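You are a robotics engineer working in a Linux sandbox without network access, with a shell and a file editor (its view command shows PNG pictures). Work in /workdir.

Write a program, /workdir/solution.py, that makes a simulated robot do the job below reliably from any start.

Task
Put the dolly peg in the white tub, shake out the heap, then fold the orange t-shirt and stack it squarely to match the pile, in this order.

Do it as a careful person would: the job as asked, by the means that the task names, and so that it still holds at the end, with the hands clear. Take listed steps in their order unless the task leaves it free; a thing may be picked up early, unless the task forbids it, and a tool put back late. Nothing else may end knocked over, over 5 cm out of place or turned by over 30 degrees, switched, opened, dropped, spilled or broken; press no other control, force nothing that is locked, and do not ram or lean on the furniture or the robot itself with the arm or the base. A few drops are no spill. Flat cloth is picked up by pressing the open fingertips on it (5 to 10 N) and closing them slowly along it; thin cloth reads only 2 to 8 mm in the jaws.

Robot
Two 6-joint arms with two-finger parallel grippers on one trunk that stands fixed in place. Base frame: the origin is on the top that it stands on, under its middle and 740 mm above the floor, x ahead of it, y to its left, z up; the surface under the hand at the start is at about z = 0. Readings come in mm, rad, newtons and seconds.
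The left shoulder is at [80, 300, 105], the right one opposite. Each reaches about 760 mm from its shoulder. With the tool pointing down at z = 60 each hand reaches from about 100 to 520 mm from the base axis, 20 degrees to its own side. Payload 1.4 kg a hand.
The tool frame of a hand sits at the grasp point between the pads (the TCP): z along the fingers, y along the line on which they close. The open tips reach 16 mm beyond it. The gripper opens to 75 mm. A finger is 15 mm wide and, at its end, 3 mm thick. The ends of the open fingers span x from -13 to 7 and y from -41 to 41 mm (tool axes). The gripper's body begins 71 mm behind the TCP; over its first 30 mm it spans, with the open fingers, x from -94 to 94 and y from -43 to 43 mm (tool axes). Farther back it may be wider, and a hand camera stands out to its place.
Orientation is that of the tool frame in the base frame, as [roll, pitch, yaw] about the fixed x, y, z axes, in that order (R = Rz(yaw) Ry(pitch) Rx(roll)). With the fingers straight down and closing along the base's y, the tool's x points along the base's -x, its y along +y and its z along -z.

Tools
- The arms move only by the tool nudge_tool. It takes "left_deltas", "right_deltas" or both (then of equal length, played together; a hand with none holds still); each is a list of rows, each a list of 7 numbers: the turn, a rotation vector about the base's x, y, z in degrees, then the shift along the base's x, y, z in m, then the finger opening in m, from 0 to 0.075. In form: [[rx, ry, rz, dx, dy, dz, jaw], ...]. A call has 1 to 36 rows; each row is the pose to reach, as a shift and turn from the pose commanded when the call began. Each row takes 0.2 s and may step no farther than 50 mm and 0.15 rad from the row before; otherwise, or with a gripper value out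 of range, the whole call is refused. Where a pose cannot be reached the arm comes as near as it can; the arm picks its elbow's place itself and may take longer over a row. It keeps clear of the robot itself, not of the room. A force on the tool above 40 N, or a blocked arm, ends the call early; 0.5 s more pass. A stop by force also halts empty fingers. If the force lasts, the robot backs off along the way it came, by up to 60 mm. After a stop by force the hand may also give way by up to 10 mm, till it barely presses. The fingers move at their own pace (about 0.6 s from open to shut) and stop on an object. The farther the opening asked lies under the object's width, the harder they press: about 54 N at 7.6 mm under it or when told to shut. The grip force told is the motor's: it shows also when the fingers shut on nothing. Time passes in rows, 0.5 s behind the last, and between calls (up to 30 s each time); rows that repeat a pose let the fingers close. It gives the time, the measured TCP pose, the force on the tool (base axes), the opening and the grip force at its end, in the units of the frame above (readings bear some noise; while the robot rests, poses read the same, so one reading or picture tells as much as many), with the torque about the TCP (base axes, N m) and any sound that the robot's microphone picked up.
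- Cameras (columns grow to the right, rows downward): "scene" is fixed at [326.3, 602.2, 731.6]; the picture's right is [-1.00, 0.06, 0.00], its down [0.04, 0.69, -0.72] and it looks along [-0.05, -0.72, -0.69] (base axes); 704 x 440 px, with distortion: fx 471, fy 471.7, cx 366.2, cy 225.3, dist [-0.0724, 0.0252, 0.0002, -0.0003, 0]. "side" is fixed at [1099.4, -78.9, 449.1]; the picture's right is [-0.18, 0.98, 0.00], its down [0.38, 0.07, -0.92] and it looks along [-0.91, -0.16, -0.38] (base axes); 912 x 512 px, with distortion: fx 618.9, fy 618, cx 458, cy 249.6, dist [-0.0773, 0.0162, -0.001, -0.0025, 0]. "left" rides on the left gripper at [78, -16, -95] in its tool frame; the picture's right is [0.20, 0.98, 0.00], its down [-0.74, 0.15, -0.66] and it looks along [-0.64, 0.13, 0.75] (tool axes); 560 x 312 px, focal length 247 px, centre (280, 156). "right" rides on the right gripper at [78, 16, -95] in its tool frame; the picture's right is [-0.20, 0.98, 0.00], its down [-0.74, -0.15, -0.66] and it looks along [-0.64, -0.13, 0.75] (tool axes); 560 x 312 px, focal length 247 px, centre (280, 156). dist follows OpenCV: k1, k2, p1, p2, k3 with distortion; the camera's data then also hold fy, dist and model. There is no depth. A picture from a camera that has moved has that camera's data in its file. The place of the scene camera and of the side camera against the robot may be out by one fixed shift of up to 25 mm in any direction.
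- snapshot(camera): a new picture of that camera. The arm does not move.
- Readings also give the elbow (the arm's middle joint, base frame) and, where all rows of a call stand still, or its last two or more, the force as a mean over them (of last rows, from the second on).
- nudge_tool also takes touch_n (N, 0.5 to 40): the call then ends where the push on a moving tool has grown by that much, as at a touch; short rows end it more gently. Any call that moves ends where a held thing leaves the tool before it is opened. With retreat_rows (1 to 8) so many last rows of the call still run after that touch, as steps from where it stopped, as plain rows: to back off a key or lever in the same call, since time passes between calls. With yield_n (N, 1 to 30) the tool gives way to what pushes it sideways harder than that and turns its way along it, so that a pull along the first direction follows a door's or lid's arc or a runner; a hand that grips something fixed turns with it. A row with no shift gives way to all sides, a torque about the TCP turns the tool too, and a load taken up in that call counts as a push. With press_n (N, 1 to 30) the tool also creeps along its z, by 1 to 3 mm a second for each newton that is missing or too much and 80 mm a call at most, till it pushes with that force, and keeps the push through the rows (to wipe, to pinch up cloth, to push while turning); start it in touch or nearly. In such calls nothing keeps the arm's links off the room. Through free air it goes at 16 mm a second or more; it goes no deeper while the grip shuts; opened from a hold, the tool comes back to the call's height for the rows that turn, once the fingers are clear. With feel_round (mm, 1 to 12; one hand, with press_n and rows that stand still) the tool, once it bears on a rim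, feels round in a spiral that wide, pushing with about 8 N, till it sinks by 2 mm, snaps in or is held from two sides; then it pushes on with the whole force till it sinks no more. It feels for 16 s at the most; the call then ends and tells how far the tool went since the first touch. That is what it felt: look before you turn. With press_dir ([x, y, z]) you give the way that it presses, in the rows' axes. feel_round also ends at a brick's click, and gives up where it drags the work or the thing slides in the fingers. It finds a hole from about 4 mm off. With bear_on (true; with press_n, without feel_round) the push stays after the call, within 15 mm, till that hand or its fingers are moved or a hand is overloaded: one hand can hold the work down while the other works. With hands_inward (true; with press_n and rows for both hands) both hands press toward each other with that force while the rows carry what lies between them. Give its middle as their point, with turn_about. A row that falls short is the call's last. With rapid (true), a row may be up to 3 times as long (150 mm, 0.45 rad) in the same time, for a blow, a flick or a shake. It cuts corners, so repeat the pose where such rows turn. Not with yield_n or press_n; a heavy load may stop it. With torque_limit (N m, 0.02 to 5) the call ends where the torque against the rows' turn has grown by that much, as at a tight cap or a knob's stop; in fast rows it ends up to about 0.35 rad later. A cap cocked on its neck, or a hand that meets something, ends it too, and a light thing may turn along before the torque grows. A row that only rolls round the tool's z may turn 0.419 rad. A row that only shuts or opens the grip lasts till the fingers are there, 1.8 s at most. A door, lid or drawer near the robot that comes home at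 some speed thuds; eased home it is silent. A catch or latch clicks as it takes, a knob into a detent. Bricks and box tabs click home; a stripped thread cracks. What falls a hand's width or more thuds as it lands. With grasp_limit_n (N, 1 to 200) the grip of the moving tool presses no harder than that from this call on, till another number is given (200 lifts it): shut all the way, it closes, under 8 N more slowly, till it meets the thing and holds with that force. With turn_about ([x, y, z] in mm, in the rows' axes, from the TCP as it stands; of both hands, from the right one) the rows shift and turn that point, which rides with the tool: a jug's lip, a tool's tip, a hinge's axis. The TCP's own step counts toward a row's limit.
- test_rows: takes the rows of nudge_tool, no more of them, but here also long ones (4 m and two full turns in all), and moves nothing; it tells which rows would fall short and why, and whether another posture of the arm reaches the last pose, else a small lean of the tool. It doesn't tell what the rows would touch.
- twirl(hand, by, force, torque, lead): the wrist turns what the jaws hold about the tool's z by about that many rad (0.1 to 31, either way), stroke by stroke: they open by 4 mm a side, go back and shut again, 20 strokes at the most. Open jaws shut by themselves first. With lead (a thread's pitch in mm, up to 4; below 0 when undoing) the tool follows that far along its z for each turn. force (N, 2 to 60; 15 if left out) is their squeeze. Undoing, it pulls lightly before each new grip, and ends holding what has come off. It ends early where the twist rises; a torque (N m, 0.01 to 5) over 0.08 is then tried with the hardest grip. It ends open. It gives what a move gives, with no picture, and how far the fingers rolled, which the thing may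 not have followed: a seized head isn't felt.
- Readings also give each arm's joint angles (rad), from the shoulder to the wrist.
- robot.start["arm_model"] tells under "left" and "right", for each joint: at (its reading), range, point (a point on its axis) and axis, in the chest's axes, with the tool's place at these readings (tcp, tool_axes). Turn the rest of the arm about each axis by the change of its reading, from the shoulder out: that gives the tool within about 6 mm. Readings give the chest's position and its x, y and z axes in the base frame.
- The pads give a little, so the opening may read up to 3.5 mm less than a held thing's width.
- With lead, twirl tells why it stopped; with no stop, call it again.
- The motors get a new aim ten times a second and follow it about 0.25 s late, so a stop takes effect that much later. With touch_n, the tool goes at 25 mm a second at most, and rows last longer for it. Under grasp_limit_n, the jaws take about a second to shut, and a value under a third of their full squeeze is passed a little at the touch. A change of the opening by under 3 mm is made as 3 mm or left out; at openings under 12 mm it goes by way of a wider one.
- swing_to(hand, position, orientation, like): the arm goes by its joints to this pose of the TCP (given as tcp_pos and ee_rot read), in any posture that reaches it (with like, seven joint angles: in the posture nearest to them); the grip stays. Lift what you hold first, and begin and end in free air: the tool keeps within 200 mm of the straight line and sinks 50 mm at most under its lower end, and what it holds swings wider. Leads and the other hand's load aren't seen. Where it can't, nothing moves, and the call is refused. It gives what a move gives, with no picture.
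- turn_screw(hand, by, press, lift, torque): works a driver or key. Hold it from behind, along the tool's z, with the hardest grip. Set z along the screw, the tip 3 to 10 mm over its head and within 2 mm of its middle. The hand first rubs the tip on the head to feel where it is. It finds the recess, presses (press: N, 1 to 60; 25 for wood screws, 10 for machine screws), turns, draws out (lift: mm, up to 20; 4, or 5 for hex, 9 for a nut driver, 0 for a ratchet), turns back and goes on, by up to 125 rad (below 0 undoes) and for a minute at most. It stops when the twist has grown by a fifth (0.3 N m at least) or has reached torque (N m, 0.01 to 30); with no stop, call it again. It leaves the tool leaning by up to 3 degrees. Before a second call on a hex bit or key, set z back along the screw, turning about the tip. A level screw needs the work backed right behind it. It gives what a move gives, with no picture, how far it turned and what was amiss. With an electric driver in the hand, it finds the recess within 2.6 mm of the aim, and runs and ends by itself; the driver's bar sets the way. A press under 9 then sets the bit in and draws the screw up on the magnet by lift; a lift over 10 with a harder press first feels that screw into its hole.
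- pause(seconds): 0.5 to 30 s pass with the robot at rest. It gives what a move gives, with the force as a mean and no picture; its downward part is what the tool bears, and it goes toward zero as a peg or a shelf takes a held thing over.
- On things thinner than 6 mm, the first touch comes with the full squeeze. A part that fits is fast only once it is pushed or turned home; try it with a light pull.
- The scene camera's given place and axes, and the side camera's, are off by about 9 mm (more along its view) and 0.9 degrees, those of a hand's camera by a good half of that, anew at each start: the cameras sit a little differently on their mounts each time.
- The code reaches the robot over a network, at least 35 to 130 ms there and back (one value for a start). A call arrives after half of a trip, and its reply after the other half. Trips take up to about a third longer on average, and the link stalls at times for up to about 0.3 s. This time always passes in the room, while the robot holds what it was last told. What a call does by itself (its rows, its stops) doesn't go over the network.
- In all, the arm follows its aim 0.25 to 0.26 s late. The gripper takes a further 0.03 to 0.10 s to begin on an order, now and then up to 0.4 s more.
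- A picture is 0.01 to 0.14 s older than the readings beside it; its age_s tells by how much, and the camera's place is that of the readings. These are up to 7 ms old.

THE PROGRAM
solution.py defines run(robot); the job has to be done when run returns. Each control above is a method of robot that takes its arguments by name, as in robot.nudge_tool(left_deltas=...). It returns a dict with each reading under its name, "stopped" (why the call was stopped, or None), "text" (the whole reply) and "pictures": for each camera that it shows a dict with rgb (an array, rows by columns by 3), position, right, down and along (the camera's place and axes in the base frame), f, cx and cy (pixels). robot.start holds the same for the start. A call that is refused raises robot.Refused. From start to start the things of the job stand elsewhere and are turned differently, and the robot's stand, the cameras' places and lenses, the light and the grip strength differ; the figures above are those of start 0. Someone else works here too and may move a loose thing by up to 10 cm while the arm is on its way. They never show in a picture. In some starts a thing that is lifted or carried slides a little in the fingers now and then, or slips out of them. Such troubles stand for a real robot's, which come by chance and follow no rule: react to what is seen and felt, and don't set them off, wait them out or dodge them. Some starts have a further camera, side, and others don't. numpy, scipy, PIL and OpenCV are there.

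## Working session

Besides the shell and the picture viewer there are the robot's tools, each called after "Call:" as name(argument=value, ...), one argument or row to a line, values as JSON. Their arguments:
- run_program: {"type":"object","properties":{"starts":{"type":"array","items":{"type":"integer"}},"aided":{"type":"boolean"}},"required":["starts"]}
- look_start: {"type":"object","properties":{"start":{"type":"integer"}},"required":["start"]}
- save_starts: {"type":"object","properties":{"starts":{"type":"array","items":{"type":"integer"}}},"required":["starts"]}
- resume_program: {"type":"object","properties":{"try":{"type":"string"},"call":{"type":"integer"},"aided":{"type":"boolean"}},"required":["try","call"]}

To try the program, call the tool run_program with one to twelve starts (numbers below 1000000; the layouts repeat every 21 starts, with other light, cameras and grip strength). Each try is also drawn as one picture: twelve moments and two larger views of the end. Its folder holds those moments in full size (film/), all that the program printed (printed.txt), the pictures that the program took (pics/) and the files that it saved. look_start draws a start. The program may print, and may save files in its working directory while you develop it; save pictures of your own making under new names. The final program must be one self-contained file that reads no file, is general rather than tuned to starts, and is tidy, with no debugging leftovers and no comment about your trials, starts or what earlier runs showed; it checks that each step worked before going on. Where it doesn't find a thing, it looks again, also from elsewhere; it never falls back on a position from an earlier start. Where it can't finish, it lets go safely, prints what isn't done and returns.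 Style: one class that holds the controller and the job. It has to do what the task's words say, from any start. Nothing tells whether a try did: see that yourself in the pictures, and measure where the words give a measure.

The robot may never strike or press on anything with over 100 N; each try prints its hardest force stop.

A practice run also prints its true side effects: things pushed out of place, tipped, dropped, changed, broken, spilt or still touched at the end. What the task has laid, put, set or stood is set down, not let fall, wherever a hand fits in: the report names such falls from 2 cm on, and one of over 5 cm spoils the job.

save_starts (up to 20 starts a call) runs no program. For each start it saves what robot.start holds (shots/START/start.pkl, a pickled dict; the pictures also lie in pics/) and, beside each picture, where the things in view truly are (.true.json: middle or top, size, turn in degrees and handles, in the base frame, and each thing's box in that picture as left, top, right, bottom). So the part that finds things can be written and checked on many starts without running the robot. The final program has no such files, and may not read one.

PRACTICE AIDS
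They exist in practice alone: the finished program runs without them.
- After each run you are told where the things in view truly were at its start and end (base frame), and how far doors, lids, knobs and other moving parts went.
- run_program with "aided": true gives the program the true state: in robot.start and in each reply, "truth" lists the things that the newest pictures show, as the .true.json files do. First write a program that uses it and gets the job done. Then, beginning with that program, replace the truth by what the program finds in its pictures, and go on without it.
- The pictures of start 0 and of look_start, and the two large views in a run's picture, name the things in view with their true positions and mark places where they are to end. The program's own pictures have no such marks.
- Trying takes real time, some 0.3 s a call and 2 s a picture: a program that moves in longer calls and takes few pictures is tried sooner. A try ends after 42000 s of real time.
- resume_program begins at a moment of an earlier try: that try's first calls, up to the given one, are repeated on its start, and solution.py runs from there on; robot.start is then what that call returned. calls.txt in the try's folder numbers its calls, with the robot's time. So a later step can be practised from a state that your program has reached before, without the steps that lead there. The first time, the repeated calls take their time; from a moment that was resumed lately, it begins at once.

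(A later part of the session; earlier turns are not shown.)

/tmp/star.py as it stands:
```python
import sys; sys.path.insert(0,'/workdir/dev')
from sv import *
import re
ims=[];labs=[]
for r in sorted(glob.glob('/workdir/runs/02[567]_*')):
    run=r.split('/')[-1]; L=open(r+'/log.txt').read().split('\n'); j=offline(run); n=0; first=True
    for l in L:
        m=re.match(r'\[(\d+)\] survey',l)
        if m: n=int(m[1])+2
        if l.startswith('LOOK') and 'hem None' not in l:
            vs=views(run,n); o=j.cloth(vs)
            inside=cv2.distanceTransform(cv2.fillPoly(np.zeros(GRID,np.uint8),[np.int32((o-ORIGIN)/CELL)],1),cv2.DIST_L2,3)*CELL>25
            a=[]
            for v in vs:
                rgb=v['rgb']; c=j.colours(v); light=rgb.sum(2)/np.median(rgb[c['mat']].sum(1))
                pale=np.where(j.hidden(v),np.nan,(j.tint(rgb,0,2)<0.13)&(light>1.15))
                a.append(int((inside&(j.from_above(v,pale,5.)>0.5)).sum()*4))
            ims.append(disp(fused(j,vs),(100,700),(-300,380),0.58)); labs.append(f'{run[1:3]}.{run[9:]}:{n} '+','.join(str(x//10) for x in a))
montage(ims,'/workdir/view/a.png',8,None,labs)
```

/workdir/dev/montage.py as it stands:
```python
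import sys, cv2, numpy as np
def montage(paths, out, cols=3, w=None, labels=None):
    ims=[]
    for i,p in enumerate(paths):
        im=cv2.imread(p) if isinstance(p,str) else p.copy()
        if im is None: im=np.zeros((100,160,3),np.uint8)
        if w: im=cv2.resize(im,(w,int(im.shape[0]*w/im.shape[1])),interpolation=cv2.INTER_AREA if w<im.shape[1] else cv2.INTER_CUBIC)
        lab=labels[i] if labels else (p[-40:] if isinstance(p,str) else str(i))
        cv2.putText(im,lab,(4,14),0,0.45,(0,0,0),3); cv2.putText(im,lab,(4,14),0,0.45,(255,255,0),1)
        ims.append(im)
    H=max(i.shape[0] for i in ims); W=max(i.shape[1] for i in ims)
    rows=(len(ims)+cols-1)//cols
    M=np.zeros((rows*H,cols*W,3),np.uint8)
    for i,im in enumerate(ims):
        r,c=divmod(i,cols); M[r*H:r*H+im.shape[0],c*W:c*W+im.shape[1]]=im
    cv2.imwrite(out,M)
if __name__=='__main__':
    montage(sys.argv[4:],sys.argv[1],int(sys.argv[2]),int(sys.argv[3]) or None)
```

```bash
cd /workdir; cat src/20_motion.py src/40_peg.py; sed -n 220,260p src/30_vision.py
```

```text
    # ---- Motion ----

    def reading(self, hand):
        return np.delete(np.array(self.state[hand + '_joint angles'], float), 2)

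    def joints(self, hand):
        return self.reading(hand) + self.error[hand][:6]

    def place(self, hand):
        """Where the tool is."""
        return self.forward(hand, self.joints(hand))[0]

    def tips(self, hand):
        """Where the fingertips are."""
        point, axes = self.forward(hand, self.joints(hand))
        return point + TIP * axes[:, 2]

    def aim(self, hand):
        """The pose that the tool was last sent to."""
        return self.forward(hand, self.goal[hand])

    def width(self, hand):
        return self.state[hand + '_grip_width']

    def send(self, commands, jaws, **options):
        """Plays rows of joint commands and openings; goes on after a row that falls only a little short."""
        rows, rapid = {}, False
        for hand, q in commands.items():
            points, axes = self.forward(hand, np.vstack([self.command[hand], q]))
            turns = Rotation.from_matrix(axes @ axes[0].T)
            steps = np.linalg.norm(np.diff(points, axis=0), axis=1)
            rapid |= bool(steps.max() > 49.5 or (turns[1:] * turns[:-1].inv()).magnitude().max() > 0.148)
            rows[hand + '_deltas'] = np.c_[turns[1:].as_rotvec(degrees=True), (points[1:] - points[0]) / 1000,
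                                           np.asarray(jaws[hand]) / 1000].round(7).tolist()
        self.state = self.robot.nudge_tool(**rows, **options, rapid=rapid)
        text, count = self.state['text'], len(q)
        ended = re.search(r'(?:stopped in|as the arm can:) row (\d+)', text)
        played = min(int(ended[1]), count) if ended else count
        for hand, q in commands.items():
            self.command[hand], self.jaw[hand] = q[played - 1], jaws[hand][played - 1]
        if not ended and not self.state['stopped']:
            return
        self.adrift.update(commands)
        short = np.array(re.findall(r'short by ([\d.]+) mm and ([\d.]+) rad', text), float)
        if self.state['stopped'] or not len(short) or (short > [12, 0.15]).any():
            for hand in HANDS if self.state['stopped'] else commands:
                if self.state['stopped']:
                    self.command[hand] = self.reading(hand)
                self.goal[hand], self.lead[hand] = self.command[hand] + self.error[hand][:6], np.zeros(6)
            raise Mishap('a move was cut short')
        if played < count:
            self.send({h: q[played:] for h, q in commands.items()}, {h: j[played:] for h, j in jaws.items()}, **options)

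    def move(self, ways, jaws=None, step=30.0, hold=0, rows=1):
        """Leads the hands together through their postures, commanding ahead of the joints' friction."""
        paths = {h: [self.goal[h]] for h in ways}
        for leg in zip(*(np.reshape(way, (-1, 6)) for way in ways.values())):
            count = rows
            for hand, q in zip(ways, leg):
                points, axes = self.forward(hand, np.linspace(paths[hand][-1], q, 9))
                turn = Rotation.from_matrix(axes[1:] @ axes[:-1].transpose(0, 2, 1)).magnitude().max()
                shift = np.linalg.norm(np.diff(points, axis=0), axis=1).max()
                count = max(count, int(np.ceil(8 * shift / step)), int(np.ceil(8 * turn / min(0.1 + step / 400, 0.33))))
            for hand, q in zip(ways, leg):
                paths[hand] += list(np.linspace(paths[hand][-1], q, count + 1)[1:])
        commands, openings = {}, {}
        for hand, path in paths.items():
            jaw = (jaws or {}).get(hand, self.jaw[hand])
            openings[hand] = [*np.linspace(self.jaw[hand], jaw, len(path))[1:], *[jaw] * hold]
            commands[hand] = []
            for q in path[1:] + path[-1:] * hold:
                self.lead[hand] = np.clip(self.lead[hand] + 3 * (q - self.goal[hand]), -FRICTION, FRICTION)
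                self.goal[hand] = q
                commands[hand].append(self.joint_command(hand))
        for first in range(0, len(commands[hand]), 36):
            part = slice(first, first + 36)
            self.send({h: commands[h][part] for h in ways}, {h: openings[h][part] for h in ways})

    def joint_command(self, hand):
        q = self.goal[hand] - self.error[hand][:6] + self.lead[hand]
        return np.clip(q, LOW + [0, 0, BEND + 0.05, 0, 0, 0] + 0.01, HIGH - 0.01)

    def settle(self, hands, within=3.0):
        """Takes out what friction has left of the way to the goal."""
        hands = [h for h in hands if np.linalg.norm(self.place(h) - self.aim(h)[0]) > within]
        for hand in hands:
            miss, pull = self.goal[hand] - self.joints(hand), self.command[hand] - self.reading(hand)
            ahead = np.sign(miss) * np.clip(pull * np.sign(miss), FRICTION, 2 * FRICTION)
            self.lead[hand] = np.where(abs(miss) < 0.003, pull - miss, ahead)
        if hands:
            self.send({h: [self.joint_command(h)] for h in hands}, {h: [self.jaw[h]] for h in hands})

    def shifted(self, shifts, postures=None):
        """Postures (the last goals, unless others are given) with the tools moved by shifts."""
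        postures, points, axes, moved = postures or self.goal, {}, {}, {}
        for hand, shift in shifts.items():
            point, axes[hand] = self.forward(hand, postures[hand])
            points[hand] = point + shift
            moved[hand], margin = self.inverse(hand, points[hand], axes[hand])
            if margin < 0.05:
                del moved[hand]
        if len(moved) == len(shifts) and (self.crowding(moved) < 8 or max(s[2] for s in shifts.values()) < 0):
            return moved
        return self.postures(points, axes, near=postures)

    def touch_down(self, postures, depth):
        """Goes to postures and from there gently down by a depth."""
        ways = {}
        for hand, q in postures.items():
            point, axes = self.forward(hand, q)
            ways[hand] = [q, *self.inverse(hand, point - np.outer([0.4, 0.7, 1], depth * UP), axes)[0]]
        self.move(ways, step=22, hold=1)

    def load(self, hand, q, force):
        """How far the joints' command must lie beyond a posture for the tool to push with a force."""
        point, axes = self.forward(hand, q + np.r_[np.zeros((1, 6)), 1e-3 * np.eye(6)])
        tips = point + TIP * axes[..., 2]
        return (tips[1:] - tips[0]) / 1e-3 @ force / STIFFNESS

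    def set_jaws(self, jaws):
        self.send({h: [self.command[h]] for h in jaws}, {h: [jaw] for h, jaw in jaws.items()})

    def rise(self, hands, height=170.0):
        """Lifts hands straight up to a height."""
        low = {h: (height - self.aim(h)[0][2]) * UP for h in hands if self.aim(h)[0][2] < height - 5}
        if low:
            self.move(self.shifted(low), step=60)

    def withdraw(self):
        """Lifts both hands clear of the work."""
        for _ in range(3):
            try:
                self.rise(HANDS)
                break
            except Mishap:
                pass
        for hand in list(self.adrift):
            self.regain(hand)

    def travel(self, postures, jaws=None, hold=0):
        """Moves through free air, and takes the way up again where it is cut short."""
        for step in (90, 45, 30):
            try:
                return self.move(postures, jaws, step=step, hold=hold)
            except Mishap:
                self.withdraw()
        raise RuntimeError('an arm is stuck')

    def regain(self, hand):
        """Sets the command anew after a move that was cut short, since rows count from the command."""
        point, axes = self.forward(hand, self.command[hand])
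        try:
            self.state = self.robot.swing_to(hand=hand, position=point.tolist(),
                                             orientation=Rotation.from_matrix(axes).as_euler('xyz').tolist())
            self.adrift.discard(hand)
        except self.robot.Refused:
            pass

    # ---- The peg and the tub ----

    def find_peg(self, views):
        """Of the slim wooden things, the one that lies nearest under the camera."""
        pegs = [self.box(outline) for outline in self.outlines(self.chart(views, ['wood'], 9.0))]
        pegs = [peg for peg in pegs if 70 < peg['length'] < 150 and peg['width'] < 34]
        return min(pegs, key=lambda peg: np.linalg.norm(peg['centre'] - self.eye(views[0])[0][:2]), default=None)

    def find_tub(self, views):
        white = cv2.morphologyEx(np.nan_to_num(self.chart(views, ['white'], 24.0)), cv2.MORPH_OPEN, np.ones((3, 3)))
        for outline in self.outlines(white, 3000):
            tub = self.box(outline)
            if 120 < tub['length'] < 190 and 85 < tub['width'] < 145 and cv2.contourArea(cv2.convexHull(outline)) > 11000:
                self.blocks['tub'] = {**tub, 'height': TUB}
                return tub
        return None

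    def look_down(self, spot):
        """Views of a spot from the right hand, with the fingers to either side of it."""
        self.withdraw()
        views = []
        for pixel in ((150, 125), (410, 125)):
            posture = {'right': self.overlook('right', spot, 330.0, pixel)}
            if not views or self.crowding(posture) == 0:
                self.travel(posture, {'right': 0.0}, hold=3)
                views.append(self.view('right'))
        return views

    def search(self, name, find, spot=None):
        """Looks for a thing where it was last seen, then over the table, and at last from right above it."""
        for spot in ([] if spot is None else [spot]) + LOOKOUTS:
            thing = find(self.look_down(spot))
            if thing is not None and np.linalg.norm(thing['centre'] - spot) > 45:
                thing = find(self.look_down(thing['centre'])) or thing
            if thing is not None:
                return thing
        raise RuntimeError(f'the {name} was not found')

    def across(self, thing, height):
        """The right hand's posture at a height over a long thing, to close across it."""
        outward = self.heading(thing['centre'] - [BASE_X, -BASE_Y])
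        heading = thing['along'] + PI * (np.cos(thing['along'] - outward) > 0.25)
        return self.posture('right', np.append(thing['centre'], height), self.tool(heading))

    def take_peg(self, peg):
        """Closes the right hand on the peg; gives the tool's height at the grasp, or None."""
        self.move({'right': self.across(peg, 150.0)}, {'right': 75.0}, step=90)
        for _ in range(4):
            self.move({'right': self.across(peg, 100.0)}, hold=2)
            seen = self.find_peg([self.view('right')])
            if seen is None or np.linalg.norm(seen['centre'] - peg['centre']) > 120:
                return None
            moved, peg = np.linalg.norm(seen['centre'] - peg['centre']), seen
            if moved < 12:
                break
        self.move({'right': self.across(peg, 70.0)}, {'right': 36.0}, rows=2, hold=1)
        self.settle(['right'])
        self.touch_down({'right': self.across(peg, TIP + 14)}, 22.0)
        self.move(self.shifted({'right': (self.place('right')[2] + 2 - self.aim('right')[0][2]) * UP}))
        self.send({'right': [self.command['right']] * 3}, {'right': [0.0] * 3}, grasp_limit_n=25)
        height = self.place('right')[2]
        self.rise(['right'], 110.0)
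        return height if 8 < self.width('right') < 24 else None

    def put_peg_in_tub(self):
        tub, peg = self.search('tub', self.find_tub), None
        for _ in range(5):
            peg = self.search('peg', self.find_peg, None if peg is None else peg['centre'])
            if np.linalg.norm(peg['centre'] - tub['centre']) < 45:
                self.homes['tub'] = tub
                return
            height = self.take_peg(peg)
            if height is not None:
                tub = self.search('tub', self.find_tub, tub['centre'])
                self.move({'right': self.across(tub, 150.0)}, step=60)
                self.move({'right': self.across(tub, 95.0)})
                self.settle(['right'])
                if self.width('right') > 8:
                    self.touch_down({'right': self.across(tub, height + 18)}, 18.0)
                    self.set_jaws({'right': 30.0})
                    peg = tub
            self.rise(['right'])
            self.send({'right': [self.command['right']]}, {'right': [0.0]}, grasp_limit_n=200)
            tub = self.search('tub', self.find_tub, tub['centre'])
        raise RuntimeError('the peg did not get into the tub')

    def at_rim(self, tub, reach, height):
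        """The right hand's posture with its fingertips at a height, astride the tub's left or far end."""
        end = (tub['along'] + PI / 4) % PI - PI / 4
        return self.posture('right', np.append(tub['centre'] + reach * self.unit(end), height), self.tool(end + PI / 2, 0.3),
                            ahead=TIP)

    def carry_tub(self, goal):
        """Lifts the tub by its rim and sets it down at the pose of a goal."""
        for _ in range(4):
            tub = self.search('tub', self.find_tub, self.blocks['tub']['centre'])
            if np.linalg.norm(tub['centre'] - goal['centre']) < 25 and abs(np.sin(tub['along'] - goal['along'])) < 0.3:
                return
            reach = tub['length'] / 2 - 6
            del self.blocks['tub']
            try:
                self.move({'right': [self.at_rim(tub, reach, z) for z in (140, 70)]}, {'right': 48.0}, step=90, hold=1)
                self.settle(['right'])
                self.move({'right': self.at_rim(tub, reach, 27)}, step=16, hold=1)
                self.send({'right': [self.command['right']] * 3}, {'right': [0.0] * 3}, grasp_limit_n=18)
                if self.width('right') > 0.4:
                    way = (tub, 62), (goal, 62), (goal, 42)
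                    self.move({'right': [self.at_rim(pose, reach, z) for pose, z in way]}, step=24)
                    self.move({'right': self.at_rim(goal, reach, 24)}, step=8, hold=1)
                    tub = {**tub, 'centre': goal['centre'], 'along': goal['along']}
            except Mishap:
                pass
            self.send({'right': [self.command['right']] * 2}, {'right': [30.0] * 2}, grasp_limit_n=200)
            self.withdraw()
            self.blocks['tub'] = {**tub, 'height': TUB}
        raise RuntimeError('the tub could not be moved')
        return views
```

```bash
cd /workdir; cat dev/sv.py dev/pk.py dev/res.py dev/ed.py; ls runs | tail -30
```

```text
"""sv.py run:call ... : fused survey (4 views ending at or before call) with outline"""
import sys; sys.path.insert(0,'/workdir/dev')
from show import *
def views(run,call=999,n=6):
    fs=[f for f in sorted(glob.glob(f'/workdir/runs/{run}/p*.pkl')) if int(f.split('/')[-1][1:4])<=call and f.endswith(('left.pkl','right.pkl'))]
    return [asview(f) for f in fs[-n:]]
def fused(j,vs,z=5):
    r,c=np.indices(GRID); x,y=ORIGIN[0]+CELL*c,ORIGIN[1]+CELL*r; tot=np.zeros(GRID+(3,)); W=np.zeros(GRID)
    for v in vs:
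        e=j.eye(v)[0]; im=j.from_above(v,np.where(j.hidden(v)[...,None],np.nan,v['rgb']),z); w=np.isfinite(im[...,0])/((x-e[0])**2+(y-e[1])**2+e[2]**2)**6*1e30
        tot+=np.nan_to_num(im)*w[...,None]; W+=w
    return tot/np.maximum(W,1e-30)[...,None]
if __name__=='__main__':
    ims=[]; k=float(os.environ.get('S',1)); X=eval(os.environ.get('X','(60,720)')); Y=eval(os.environ.get('Y','(-340,400)'))
    for a in sys.argv[1:]:
        run,call,n=(a.split(':')+['',''])[:3]; j=offline(run); vs=views(run,int(call or 999),int(n or 6))
        try: o=j.cloth(vs); hem=j.find_hem(o) or []
        except RuntimeError: o=np.zeros((1,2)); hem=[]
        ims.append(disp(fused(j,vs),X,Y,k,vs[-1]['truth'],hem,[o] if os.environ.get('O') else []))
    montage(ims,'/workdir/view/a.png',min(len(ims),max(1,1650//ims[0].shape[1])),None,sys.argv[1:])
"""pk.py RUN [starts]: the packet from above as the program sees it, with the true pile"""
import sys; sys.path.insert(0,'/workdir/dev')
from sv import *
import re
run=sys.argv[1]; only=sys.argv[2:]; ims=[];labs=[]; S=float(os.environ.get('S',1.2))
for d in sorted(glob.glob(f'/workdir/runs/{run}_*'),key=lambda d:int(d.split('start')[-1].split('_')[0])):
    r=d.split('/')[-1]; k=r.split('start')[-1]
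    if only and k not in only: continue
    L=open(d+'/log.txt').read().split('\n')
    for i,l in enumerate(L):
        if not l.startswith('PACKET'): continue
        call=int(l.split()[1]); t=[m for m in L[:i] if m.startswith('TRUE laid')][-1]; m=re.search(r'blue (\S+) (\S+)',t)
        if m: c=np.array(eval(m[1]),float); a=np.radians(float(m[2]))
        else: p=offline(r,call).blocks['pile']; c=p['centre']; a=p['along']-PI/2
        j=offline(r,call); v=views(r,call,2)[0]; A=np.array([Job.unit(a),Job.unit(a+PI/2)])
        n=int(300*S); g=(np.arange(n)-n/2)/S; U,W=np.meshgrid(g,-g); pts=np.dstack([c[0]+U*A[0,0]+W*A[1,0],c[1]+U*A[0,1]+W*A[1,1],np.full(U.shape,60.)])
        px=np.float32(j.project(v,pts)-0.5); raw=P(sorted(glob.glob(f'{d}/p*_right.pkl'),key=lambda f:abs(int(f.split('/p')[-1][:3])-call+2))[0])['rgb']
        im=cv2.remap(np.ascontiguousarray(raw[...,::-1]),px[...,0],px[...,1],cv2.INTER_CUBIC)
        f=lambda p:(int(n/2+p[0]*S),int(n/2-p[1]*S)); cv2.rectangle(im,f((-94.5,114.5)),f((94.5,-114.5)),(255,255,0),1)
        if 'orange' in t:
            for e,mm in enumerate(re.findall(r'\([-\d,]+\)',t.split('orange')[1])[:7]): cv2.circle(im,f((np.array(eval(mm))[:2]-c)@A.T),3,(0,0,255) if e<4 else (255,0,255) if e==4 else (0,255,0),1)
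        ims.append(im); labs.append(k+' '+open(d+'/printed.txt').readline().strip().split('cap')[0]+L[i+1][7:9])
montage(ims,'/workdir/view/a.png',min(len(ims),int(os.environ.get('C',4))),None,labs)
"""res.py RUN: halved shirt, packet on the pile, numbers in the pile's frame"""
import sys; sys.path.insert(0,'/workdir/dev')
from sv import *
import re
run=sys.argv[1]; only=sys.argv[2:]; ims=[];labs=[]; show=os.environ.get('W','hp')
def nums(s): return [np.array(eval(m),float) for m in re.findall(r'\([-\d,]+\)',s)]
for d in sorted(glob.glob(f'/workdir/runs/{run}_*'),key=lambda d:int(d.split('start')[-1].split('_')[0])):
    r=d.split('/')[-1]; k=r.split('start')[-1]
    if only and k not in only: continue
    L=open(d+'/log.txt').read().split('\n'); var=open(d+'/printed.txt').readline().strip().split(',cap')[0]
    def look(i): 
        l=[l for l in L[i:] if l.startswith('LOOK')]; return int(l[0].split()[1]) if l else None
    def add(call,X,Y,z,lab,s):
        f=glob.glob(f'{d}/p{call+1:03d}_side.pkl'); vs=views(r,call,6); T=(P(f[0])['truth'] if f else vs[-1]['truth']) or []
        ims.append(disp(fused(offline(r,call),vs,z),X,Y,s,T)); labs.append(lab)
    rel=lambda m:[i for i,l in enumerate(L) if re.match(r'RELEASE \d+ '+m,l)]
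    if 'f' in show and rel('halve'):
        c=[int(l.split()[1]) for l in L[:rel('halve')[0]] if l.startswith('LOOK')][-1]; add(c,(100,620),(-210,310),5,f'{k} flat',1.0)
    if 'h' in show and rel('halve') and look(rel('halve')[-1]): add(look(rel('halve')[-1]),(100,620),(-190,330),8,f'{k} {var}',1.0)
    for i in rel('lay_on'):
        t=[l for l in L[i:] if l.startswith('TRUE laid')]
        if not t: continue
        t=t[0]; m=re.search(r'blue (\S+) (\S+)',t); c=np.array(eval(m[1]),float); a=np.radians(float(m[2])); A=np.array([Job.unit(a),Job.unit(a+PI/2)])
        o=[(p[:2]-c)@A.T for p in nums(t.split('orange')[1])]; box=np.array(o[:4])
        w=[l for l in L[:i] if 'pinch<take_line' in l][-1]; seen=[l for l in L[:i] if l.startswith('LAY')][-1]
        print(k,var,'w',re.findall(r'w=([\d.]+)',w),'seen-true',I(nums(seen)[0]-c),'box',*map(I,box),'neck',I(o[4]),'hem',I(o[5]),I(o[6]),'sl',I(o[7]),I(o[8]),'top',t.split()[-1])
        if 'p' in show and look(i): add(look(i),(c[0]-185,c[0]+185),(c[1]-185,c[1]+185),52,f'{k} laid',1.4)
if ims: montage(ims,'/workdir/view/a.png',min(len(ims),int(os.environ.get('C',6))),None,labs)
def sub(f,a,b):
    f=f if f.startswith(('/','dev','sol')) else '/workdir/src/'+[g for g in sorted(__import__('os').listdir('/workdir/src')) if g.startswith(f)][0]
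    s=open(f).read(); assert s.count(a)==1,(f,s.count(a),a); open(f,'w').write(s.replace(a,b))
def method(f,name,text):
    """replaces (or appends) a method"""
    import re,os
    f='/workdir/src/'+[g for g in sorted(os.listdir('/workdir/src')) if g.startswith(f)][0]
    s=open(f).read(); m=re.search(r'(    @staticmethod\n)?    def '+name+r'\(.*?(?=\n    (def |@|# -)|\Z)',s,re.S)
    text=text.strip('\n')+'\n' if text else ''
    s=s[:m.start()]+text+s[m.end()+(0 if text else 1):] if m else s+'\n'+text
    open(f,'w').write(s)
052_start7
052_start9
053_start11
053_start13
053_start20
053_start7
054_start11
054_start13
054_start20
054_start7
055_start1
055_start10
055_start11
055_start12
055_start15
055_start16
055_start17
055_start18
055_start21
055_start26
055_start4
055_start9
056_start1
056_start11
056_start12
056_start13
056_start20
056_start3
056_start7
056_start9
```

```bash
cd /workdir; W=f python dev/star.py 055
```

```text
055_start1 area 4384 cen (376,67) ang 7 q 0.82 axis 8 neck (170,8) collar 175
055_start4 area 4504 cen (420,48) ang 3 q 0.82 axis 3 neck (145,1) collar 161
055_start9 area 4432 cen (380,27) ang -4 q 0.82 axis -4 neck (142,22) collar 160
055_start10 area 4536 cen (413,56) ang 7 q 0.83 axis -1 neck (152,-7) collar 170
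055_start11 area 4556 cen (407,63) ang 1 q 0.83 axis 2 neck (169,1) collar 169
055_start12 area 4992 cen (388,76) ang 7 q 0.81 axis 7 neck (165,2) collar 170
055_start15 area 4748 cen (398,36) ang -1 q 0.83 axis -1 neck (158,19) collar 168
055_start16 area 4724 cen (378,8) ang -12 q 0.77 axis -2 neck (153,-14) collar 173
055_start17 area 4652 cen (375,62) ang 3 q 0.75 axis 2 neck (173,-12) collar 172
055_start18 area 4664 cen (383,74) ang 5 q 0.82 axis 5 neck (156,-4) collar 164
055_start21 area 4572 cen (413,43) ang 3 q 0.82 axis 1 neck (164,-14) collar 170
055_start26 area 4628 cen (422,33) ang 1 q 0.80 axis -8 neck (116,-2) collar 144
```

View /workdir/view/a.png

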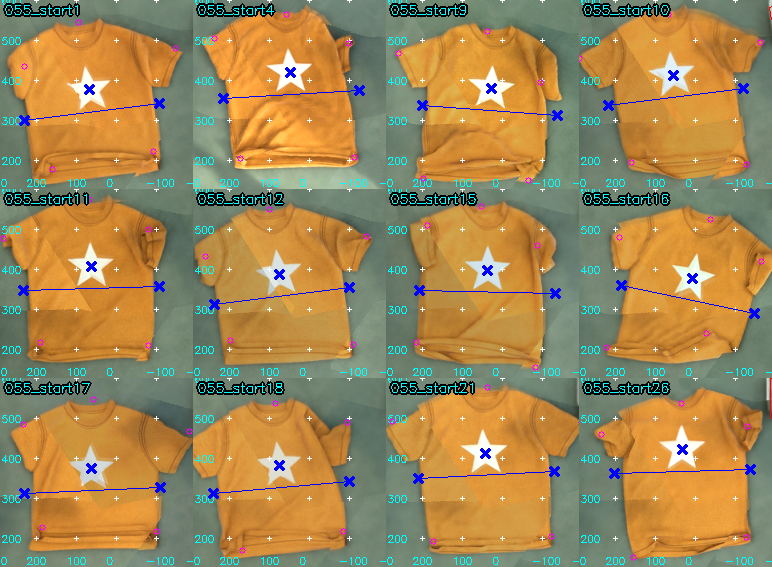

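```bash
cd /workdir; for d in runs/055_*; do echo -n "$(basename $d) "; grep -B3 'pinch<take_line' $d/log.txt | grep refind | awk '{printf "%s %s %s | ", $2,$3,$4}'; echo; done; W=h python dev/res.py 055; cat dev/show.py
```

```text
055_start1 left (323,224) (-1,4) | right (365,-90) (1,0) | left (277,174) (1,6) | right (289,-56) (0,10) | 
055_start10 left (383,248) (3,2) | right (380,-100) (0,0) | left (268,160) (12,22) | right (261,-36) (0,10) | 
055_start11 left (364,220) (1,2) | right (374,-92) (0,-2) | left (269,162) (1,6) | right (283,-60) (0,6) | 
055_start12 left (333,234) (0,-4) | right (370,-84) (1,-2) | left (268,164) (0,0) | right (270,-56) (0,4) | 
055_start15 left (363,206) (0,-2) | right (357,-98) (0,0) | left (264,154) (0,-2) | right (272,-56) (0,8) | 
055_start16 left (357,172) (-1,-8) | right (344,-158) (3,2) | left (261,174) (0,-4) | right (273,-42) (0,10) | 
055_start17 left (334,208) (-1,6) | right (347,-106) (-1,-3) | left (275,168) (-1,2) | right (286,-56) (0,-4) | 
055_start18 left (325,228) (1,2) | right (351,-66) (0,2) | left (263,160) (-1,2) | right (279,-54) (0,6) | 
055_start21 left (373,206) (15,28) | right (378,-118) (1,-4) | left (265,204) (2,-3) | right (259,-38) (0,-2) | 
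055_start26 left (389,182) (13,24) | right (343,-130) (2,4) | left (255,142) (6,0) | right (257,-40) (0,5) | 
055_start4 left (366,206) (2,-6) | right (381,-94) (-2,4) | left (262,164) (1,-5) | right (264,-54) (-1,8) | 
055_start9 left (344,190) (-2,0) | right (323,-110) (0,-2) | left (269,158) (1,0) | right (267,-50) (2,0) | 
1 cap=5600 w ['4.0', '5.3'] seen-true (-14,-1) box (-91,-108) (82,-104) (82,107) (-104,112) neck (5,73) hem (-38,117) (40,93) sl (-7,-35) (-1,29) top 85.0
4 cap=5600 w ['5.4', '2.7'] seen-true (1,5) box (-83,-91) (87,-88) (93,110) (-87,109) neck (22,106) hem (-48,102) (38,91) sl (-14,6) (-8,27) top 93.0
9 cap=5600 w ['4.0', '3.8'] seen-true (0,-4) box (115,-82) (60,124) (-92,98) (-80,-105) neck (8,112) hem (-16,70) (-7,39) sl (3,-4) (-12,58) top 84.0
10 cap=5600 w ['2.1', '4.2'] seen-true (-1,2) box (-99,-113) (76,-108) (85,111) (-85,134) neck (13,68) hem (-77,126) (-22,88) sl (-29,-36) (-30,-65) top 94.0
11 cap=5600 w ['4.2', '4.0'] seen-true (-13,0) box (-85,-103) (97,-98) (81,96) (-99,111) neck (3,80) hem (-32,110) (38,83) sl (0,-41) (19,36) top 95.0
12 cap=5600 w ['4.7', '5.6'] seen-true (-7,0) box (-102,-102) (107,-118) (101,101) (-88,108) neck (13,78) hem (-61,106) (46,78) sl (-11,-49) (22,-19) top 79.0
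15 cap=5600 w ['4.3', '4.3'] seen-true (-5,-2) box (104,-73) (94,106) (-99,98) (-98,-100) neck (9,103) hem (-59,98) (42,101) sl (-21,-2) (-6,11) top 86.0
16 cap=5600 w ['1.9', '3.2'] seen-true (9,7) box (109,-97) (99,110) (-81,117) (-86,-101) neck (33,88) hem (17,83) (101,102) sl (3,-40) (-31,10) top 85.0
17 cap=5600 w ['4.9', '4.9'] seen-true (-11,0) box (-87,-105) (111,-88) (63,104) (-91,113) neck (5,89) hem (-36,110) (41,71) sl (35,-14) (19,41) top 79.0
18 cap=5600 w ['4.1', '5.8'] seen-true (-6,3) box (-90,-97) (75,-104) (79,116) (-93,107) neck (10,99) hem (-60,112) (20,93) sl (-33,-27) (-32,36) top 98.0
21 cap=5600 w ['4.0', '3.7'] seen-true (2,3) box (-87,-119) (92,-111) (85,102) (-76,135) neck (31,56) hem (-82,120) (45,73) sl (-16,-26) (5,-82) top 90.0
26 cap=5600 w ['5.1', '5.1'] seen-true (2,5) box (70,-83) (107,114) (-63,115) (-98,-84) neck (-10,106) hem (-26,129) (-22,89) sl (11,95) (-31,-64) top 81.0
"""show.py z x0,x1 y0,y1 scale files... : rectified views (x up, y left) with truth"""
import sys; sys.path.insert(0,'/workdir/dev')
from base import *
from montage import montage
def disp(im,x=(0,998),y=(-420,418),k=1,truth=None,marks=(),lines=()):
    im=np.nan_to_num(im); im=np.uint8(np.clip(im if im.ndim==3 else np.dstack([im*255]*3),0,255))
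    im=im[int((y[0]+420)/2):int((y[1]+420)/2)+1,int(x[0]/2):int(x[1]/2)+1].transpose(1,0,2)[::-1,::-1,::-1]
    im=cv2.resize(im,None,fx=k,fy=k,interpolation=cv2.INTER_CUBIC).copy()
    px=lambda p:(int(((y[1]-p[1])/2+.5)*k),int(((x[1]-p[0])/2+.5)*k))
    for X in range(0,1000,100):
        cv2.putText(im,str(X),(1,px((X,0))[1]+4),0,0.33,(255,255,0),1)
        for Y in range(-400,401,100): cv2.drawMarker(im,px((X,Y)),(255,255,255),0,4,1)
    for Y in range(-400,401,100): cv2.putText(im,str(Y),(px((0,Y))[0]-10,im.shape[0]-3),0,0.33,(255,255,0),1)
    for t in truth or []:
        if 'own_corners' in t:
            for c in t['own_corners']+[t['neck']]: cv2.circle(im,px(c),3,(255,0,255),1)
        elif 'centre' in t and t['centre'][2]>-10:
            R=Job.euler('ZYX',np.radians(t['yaw']),0,0)[:2,:2]; c=np.array([[1,1],[1,-1],[-1,-1],[-1,1]])*np.array(t['size'][:2])/2@R.T+t['centre'][:2]
            cv2.polylines(im,[np.array([px(p) for p in c])],True,(0,0,255),1)
    for m in marks: cv2.drawMarker(im,px(m),(255,0,0),1,9,2)
    for l in lines: cv2.polylines(im,[np.array([px(p) for p in l])],True,(255,0,0),1)
    return im
def draw(f,z,x,y,k):
    j=offline(f.split('/')[-2]); v=asview(f)
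    return disp(j.from_above(v,v['rgb'],z),x,y,k,v['truth'])
if __name__=='__main__':
    a=sys.argv; ims=[draw(f,float(a[1]),eval(a[2]),eval(a[3]),float(a[4])) for f in a[5:]]
    montage(ims,'/workdir/view/a.png',min(len(ims),max(1,1650//ims[0].shape[1])),None,[f[-24:-4] for f in a[5:]])
```

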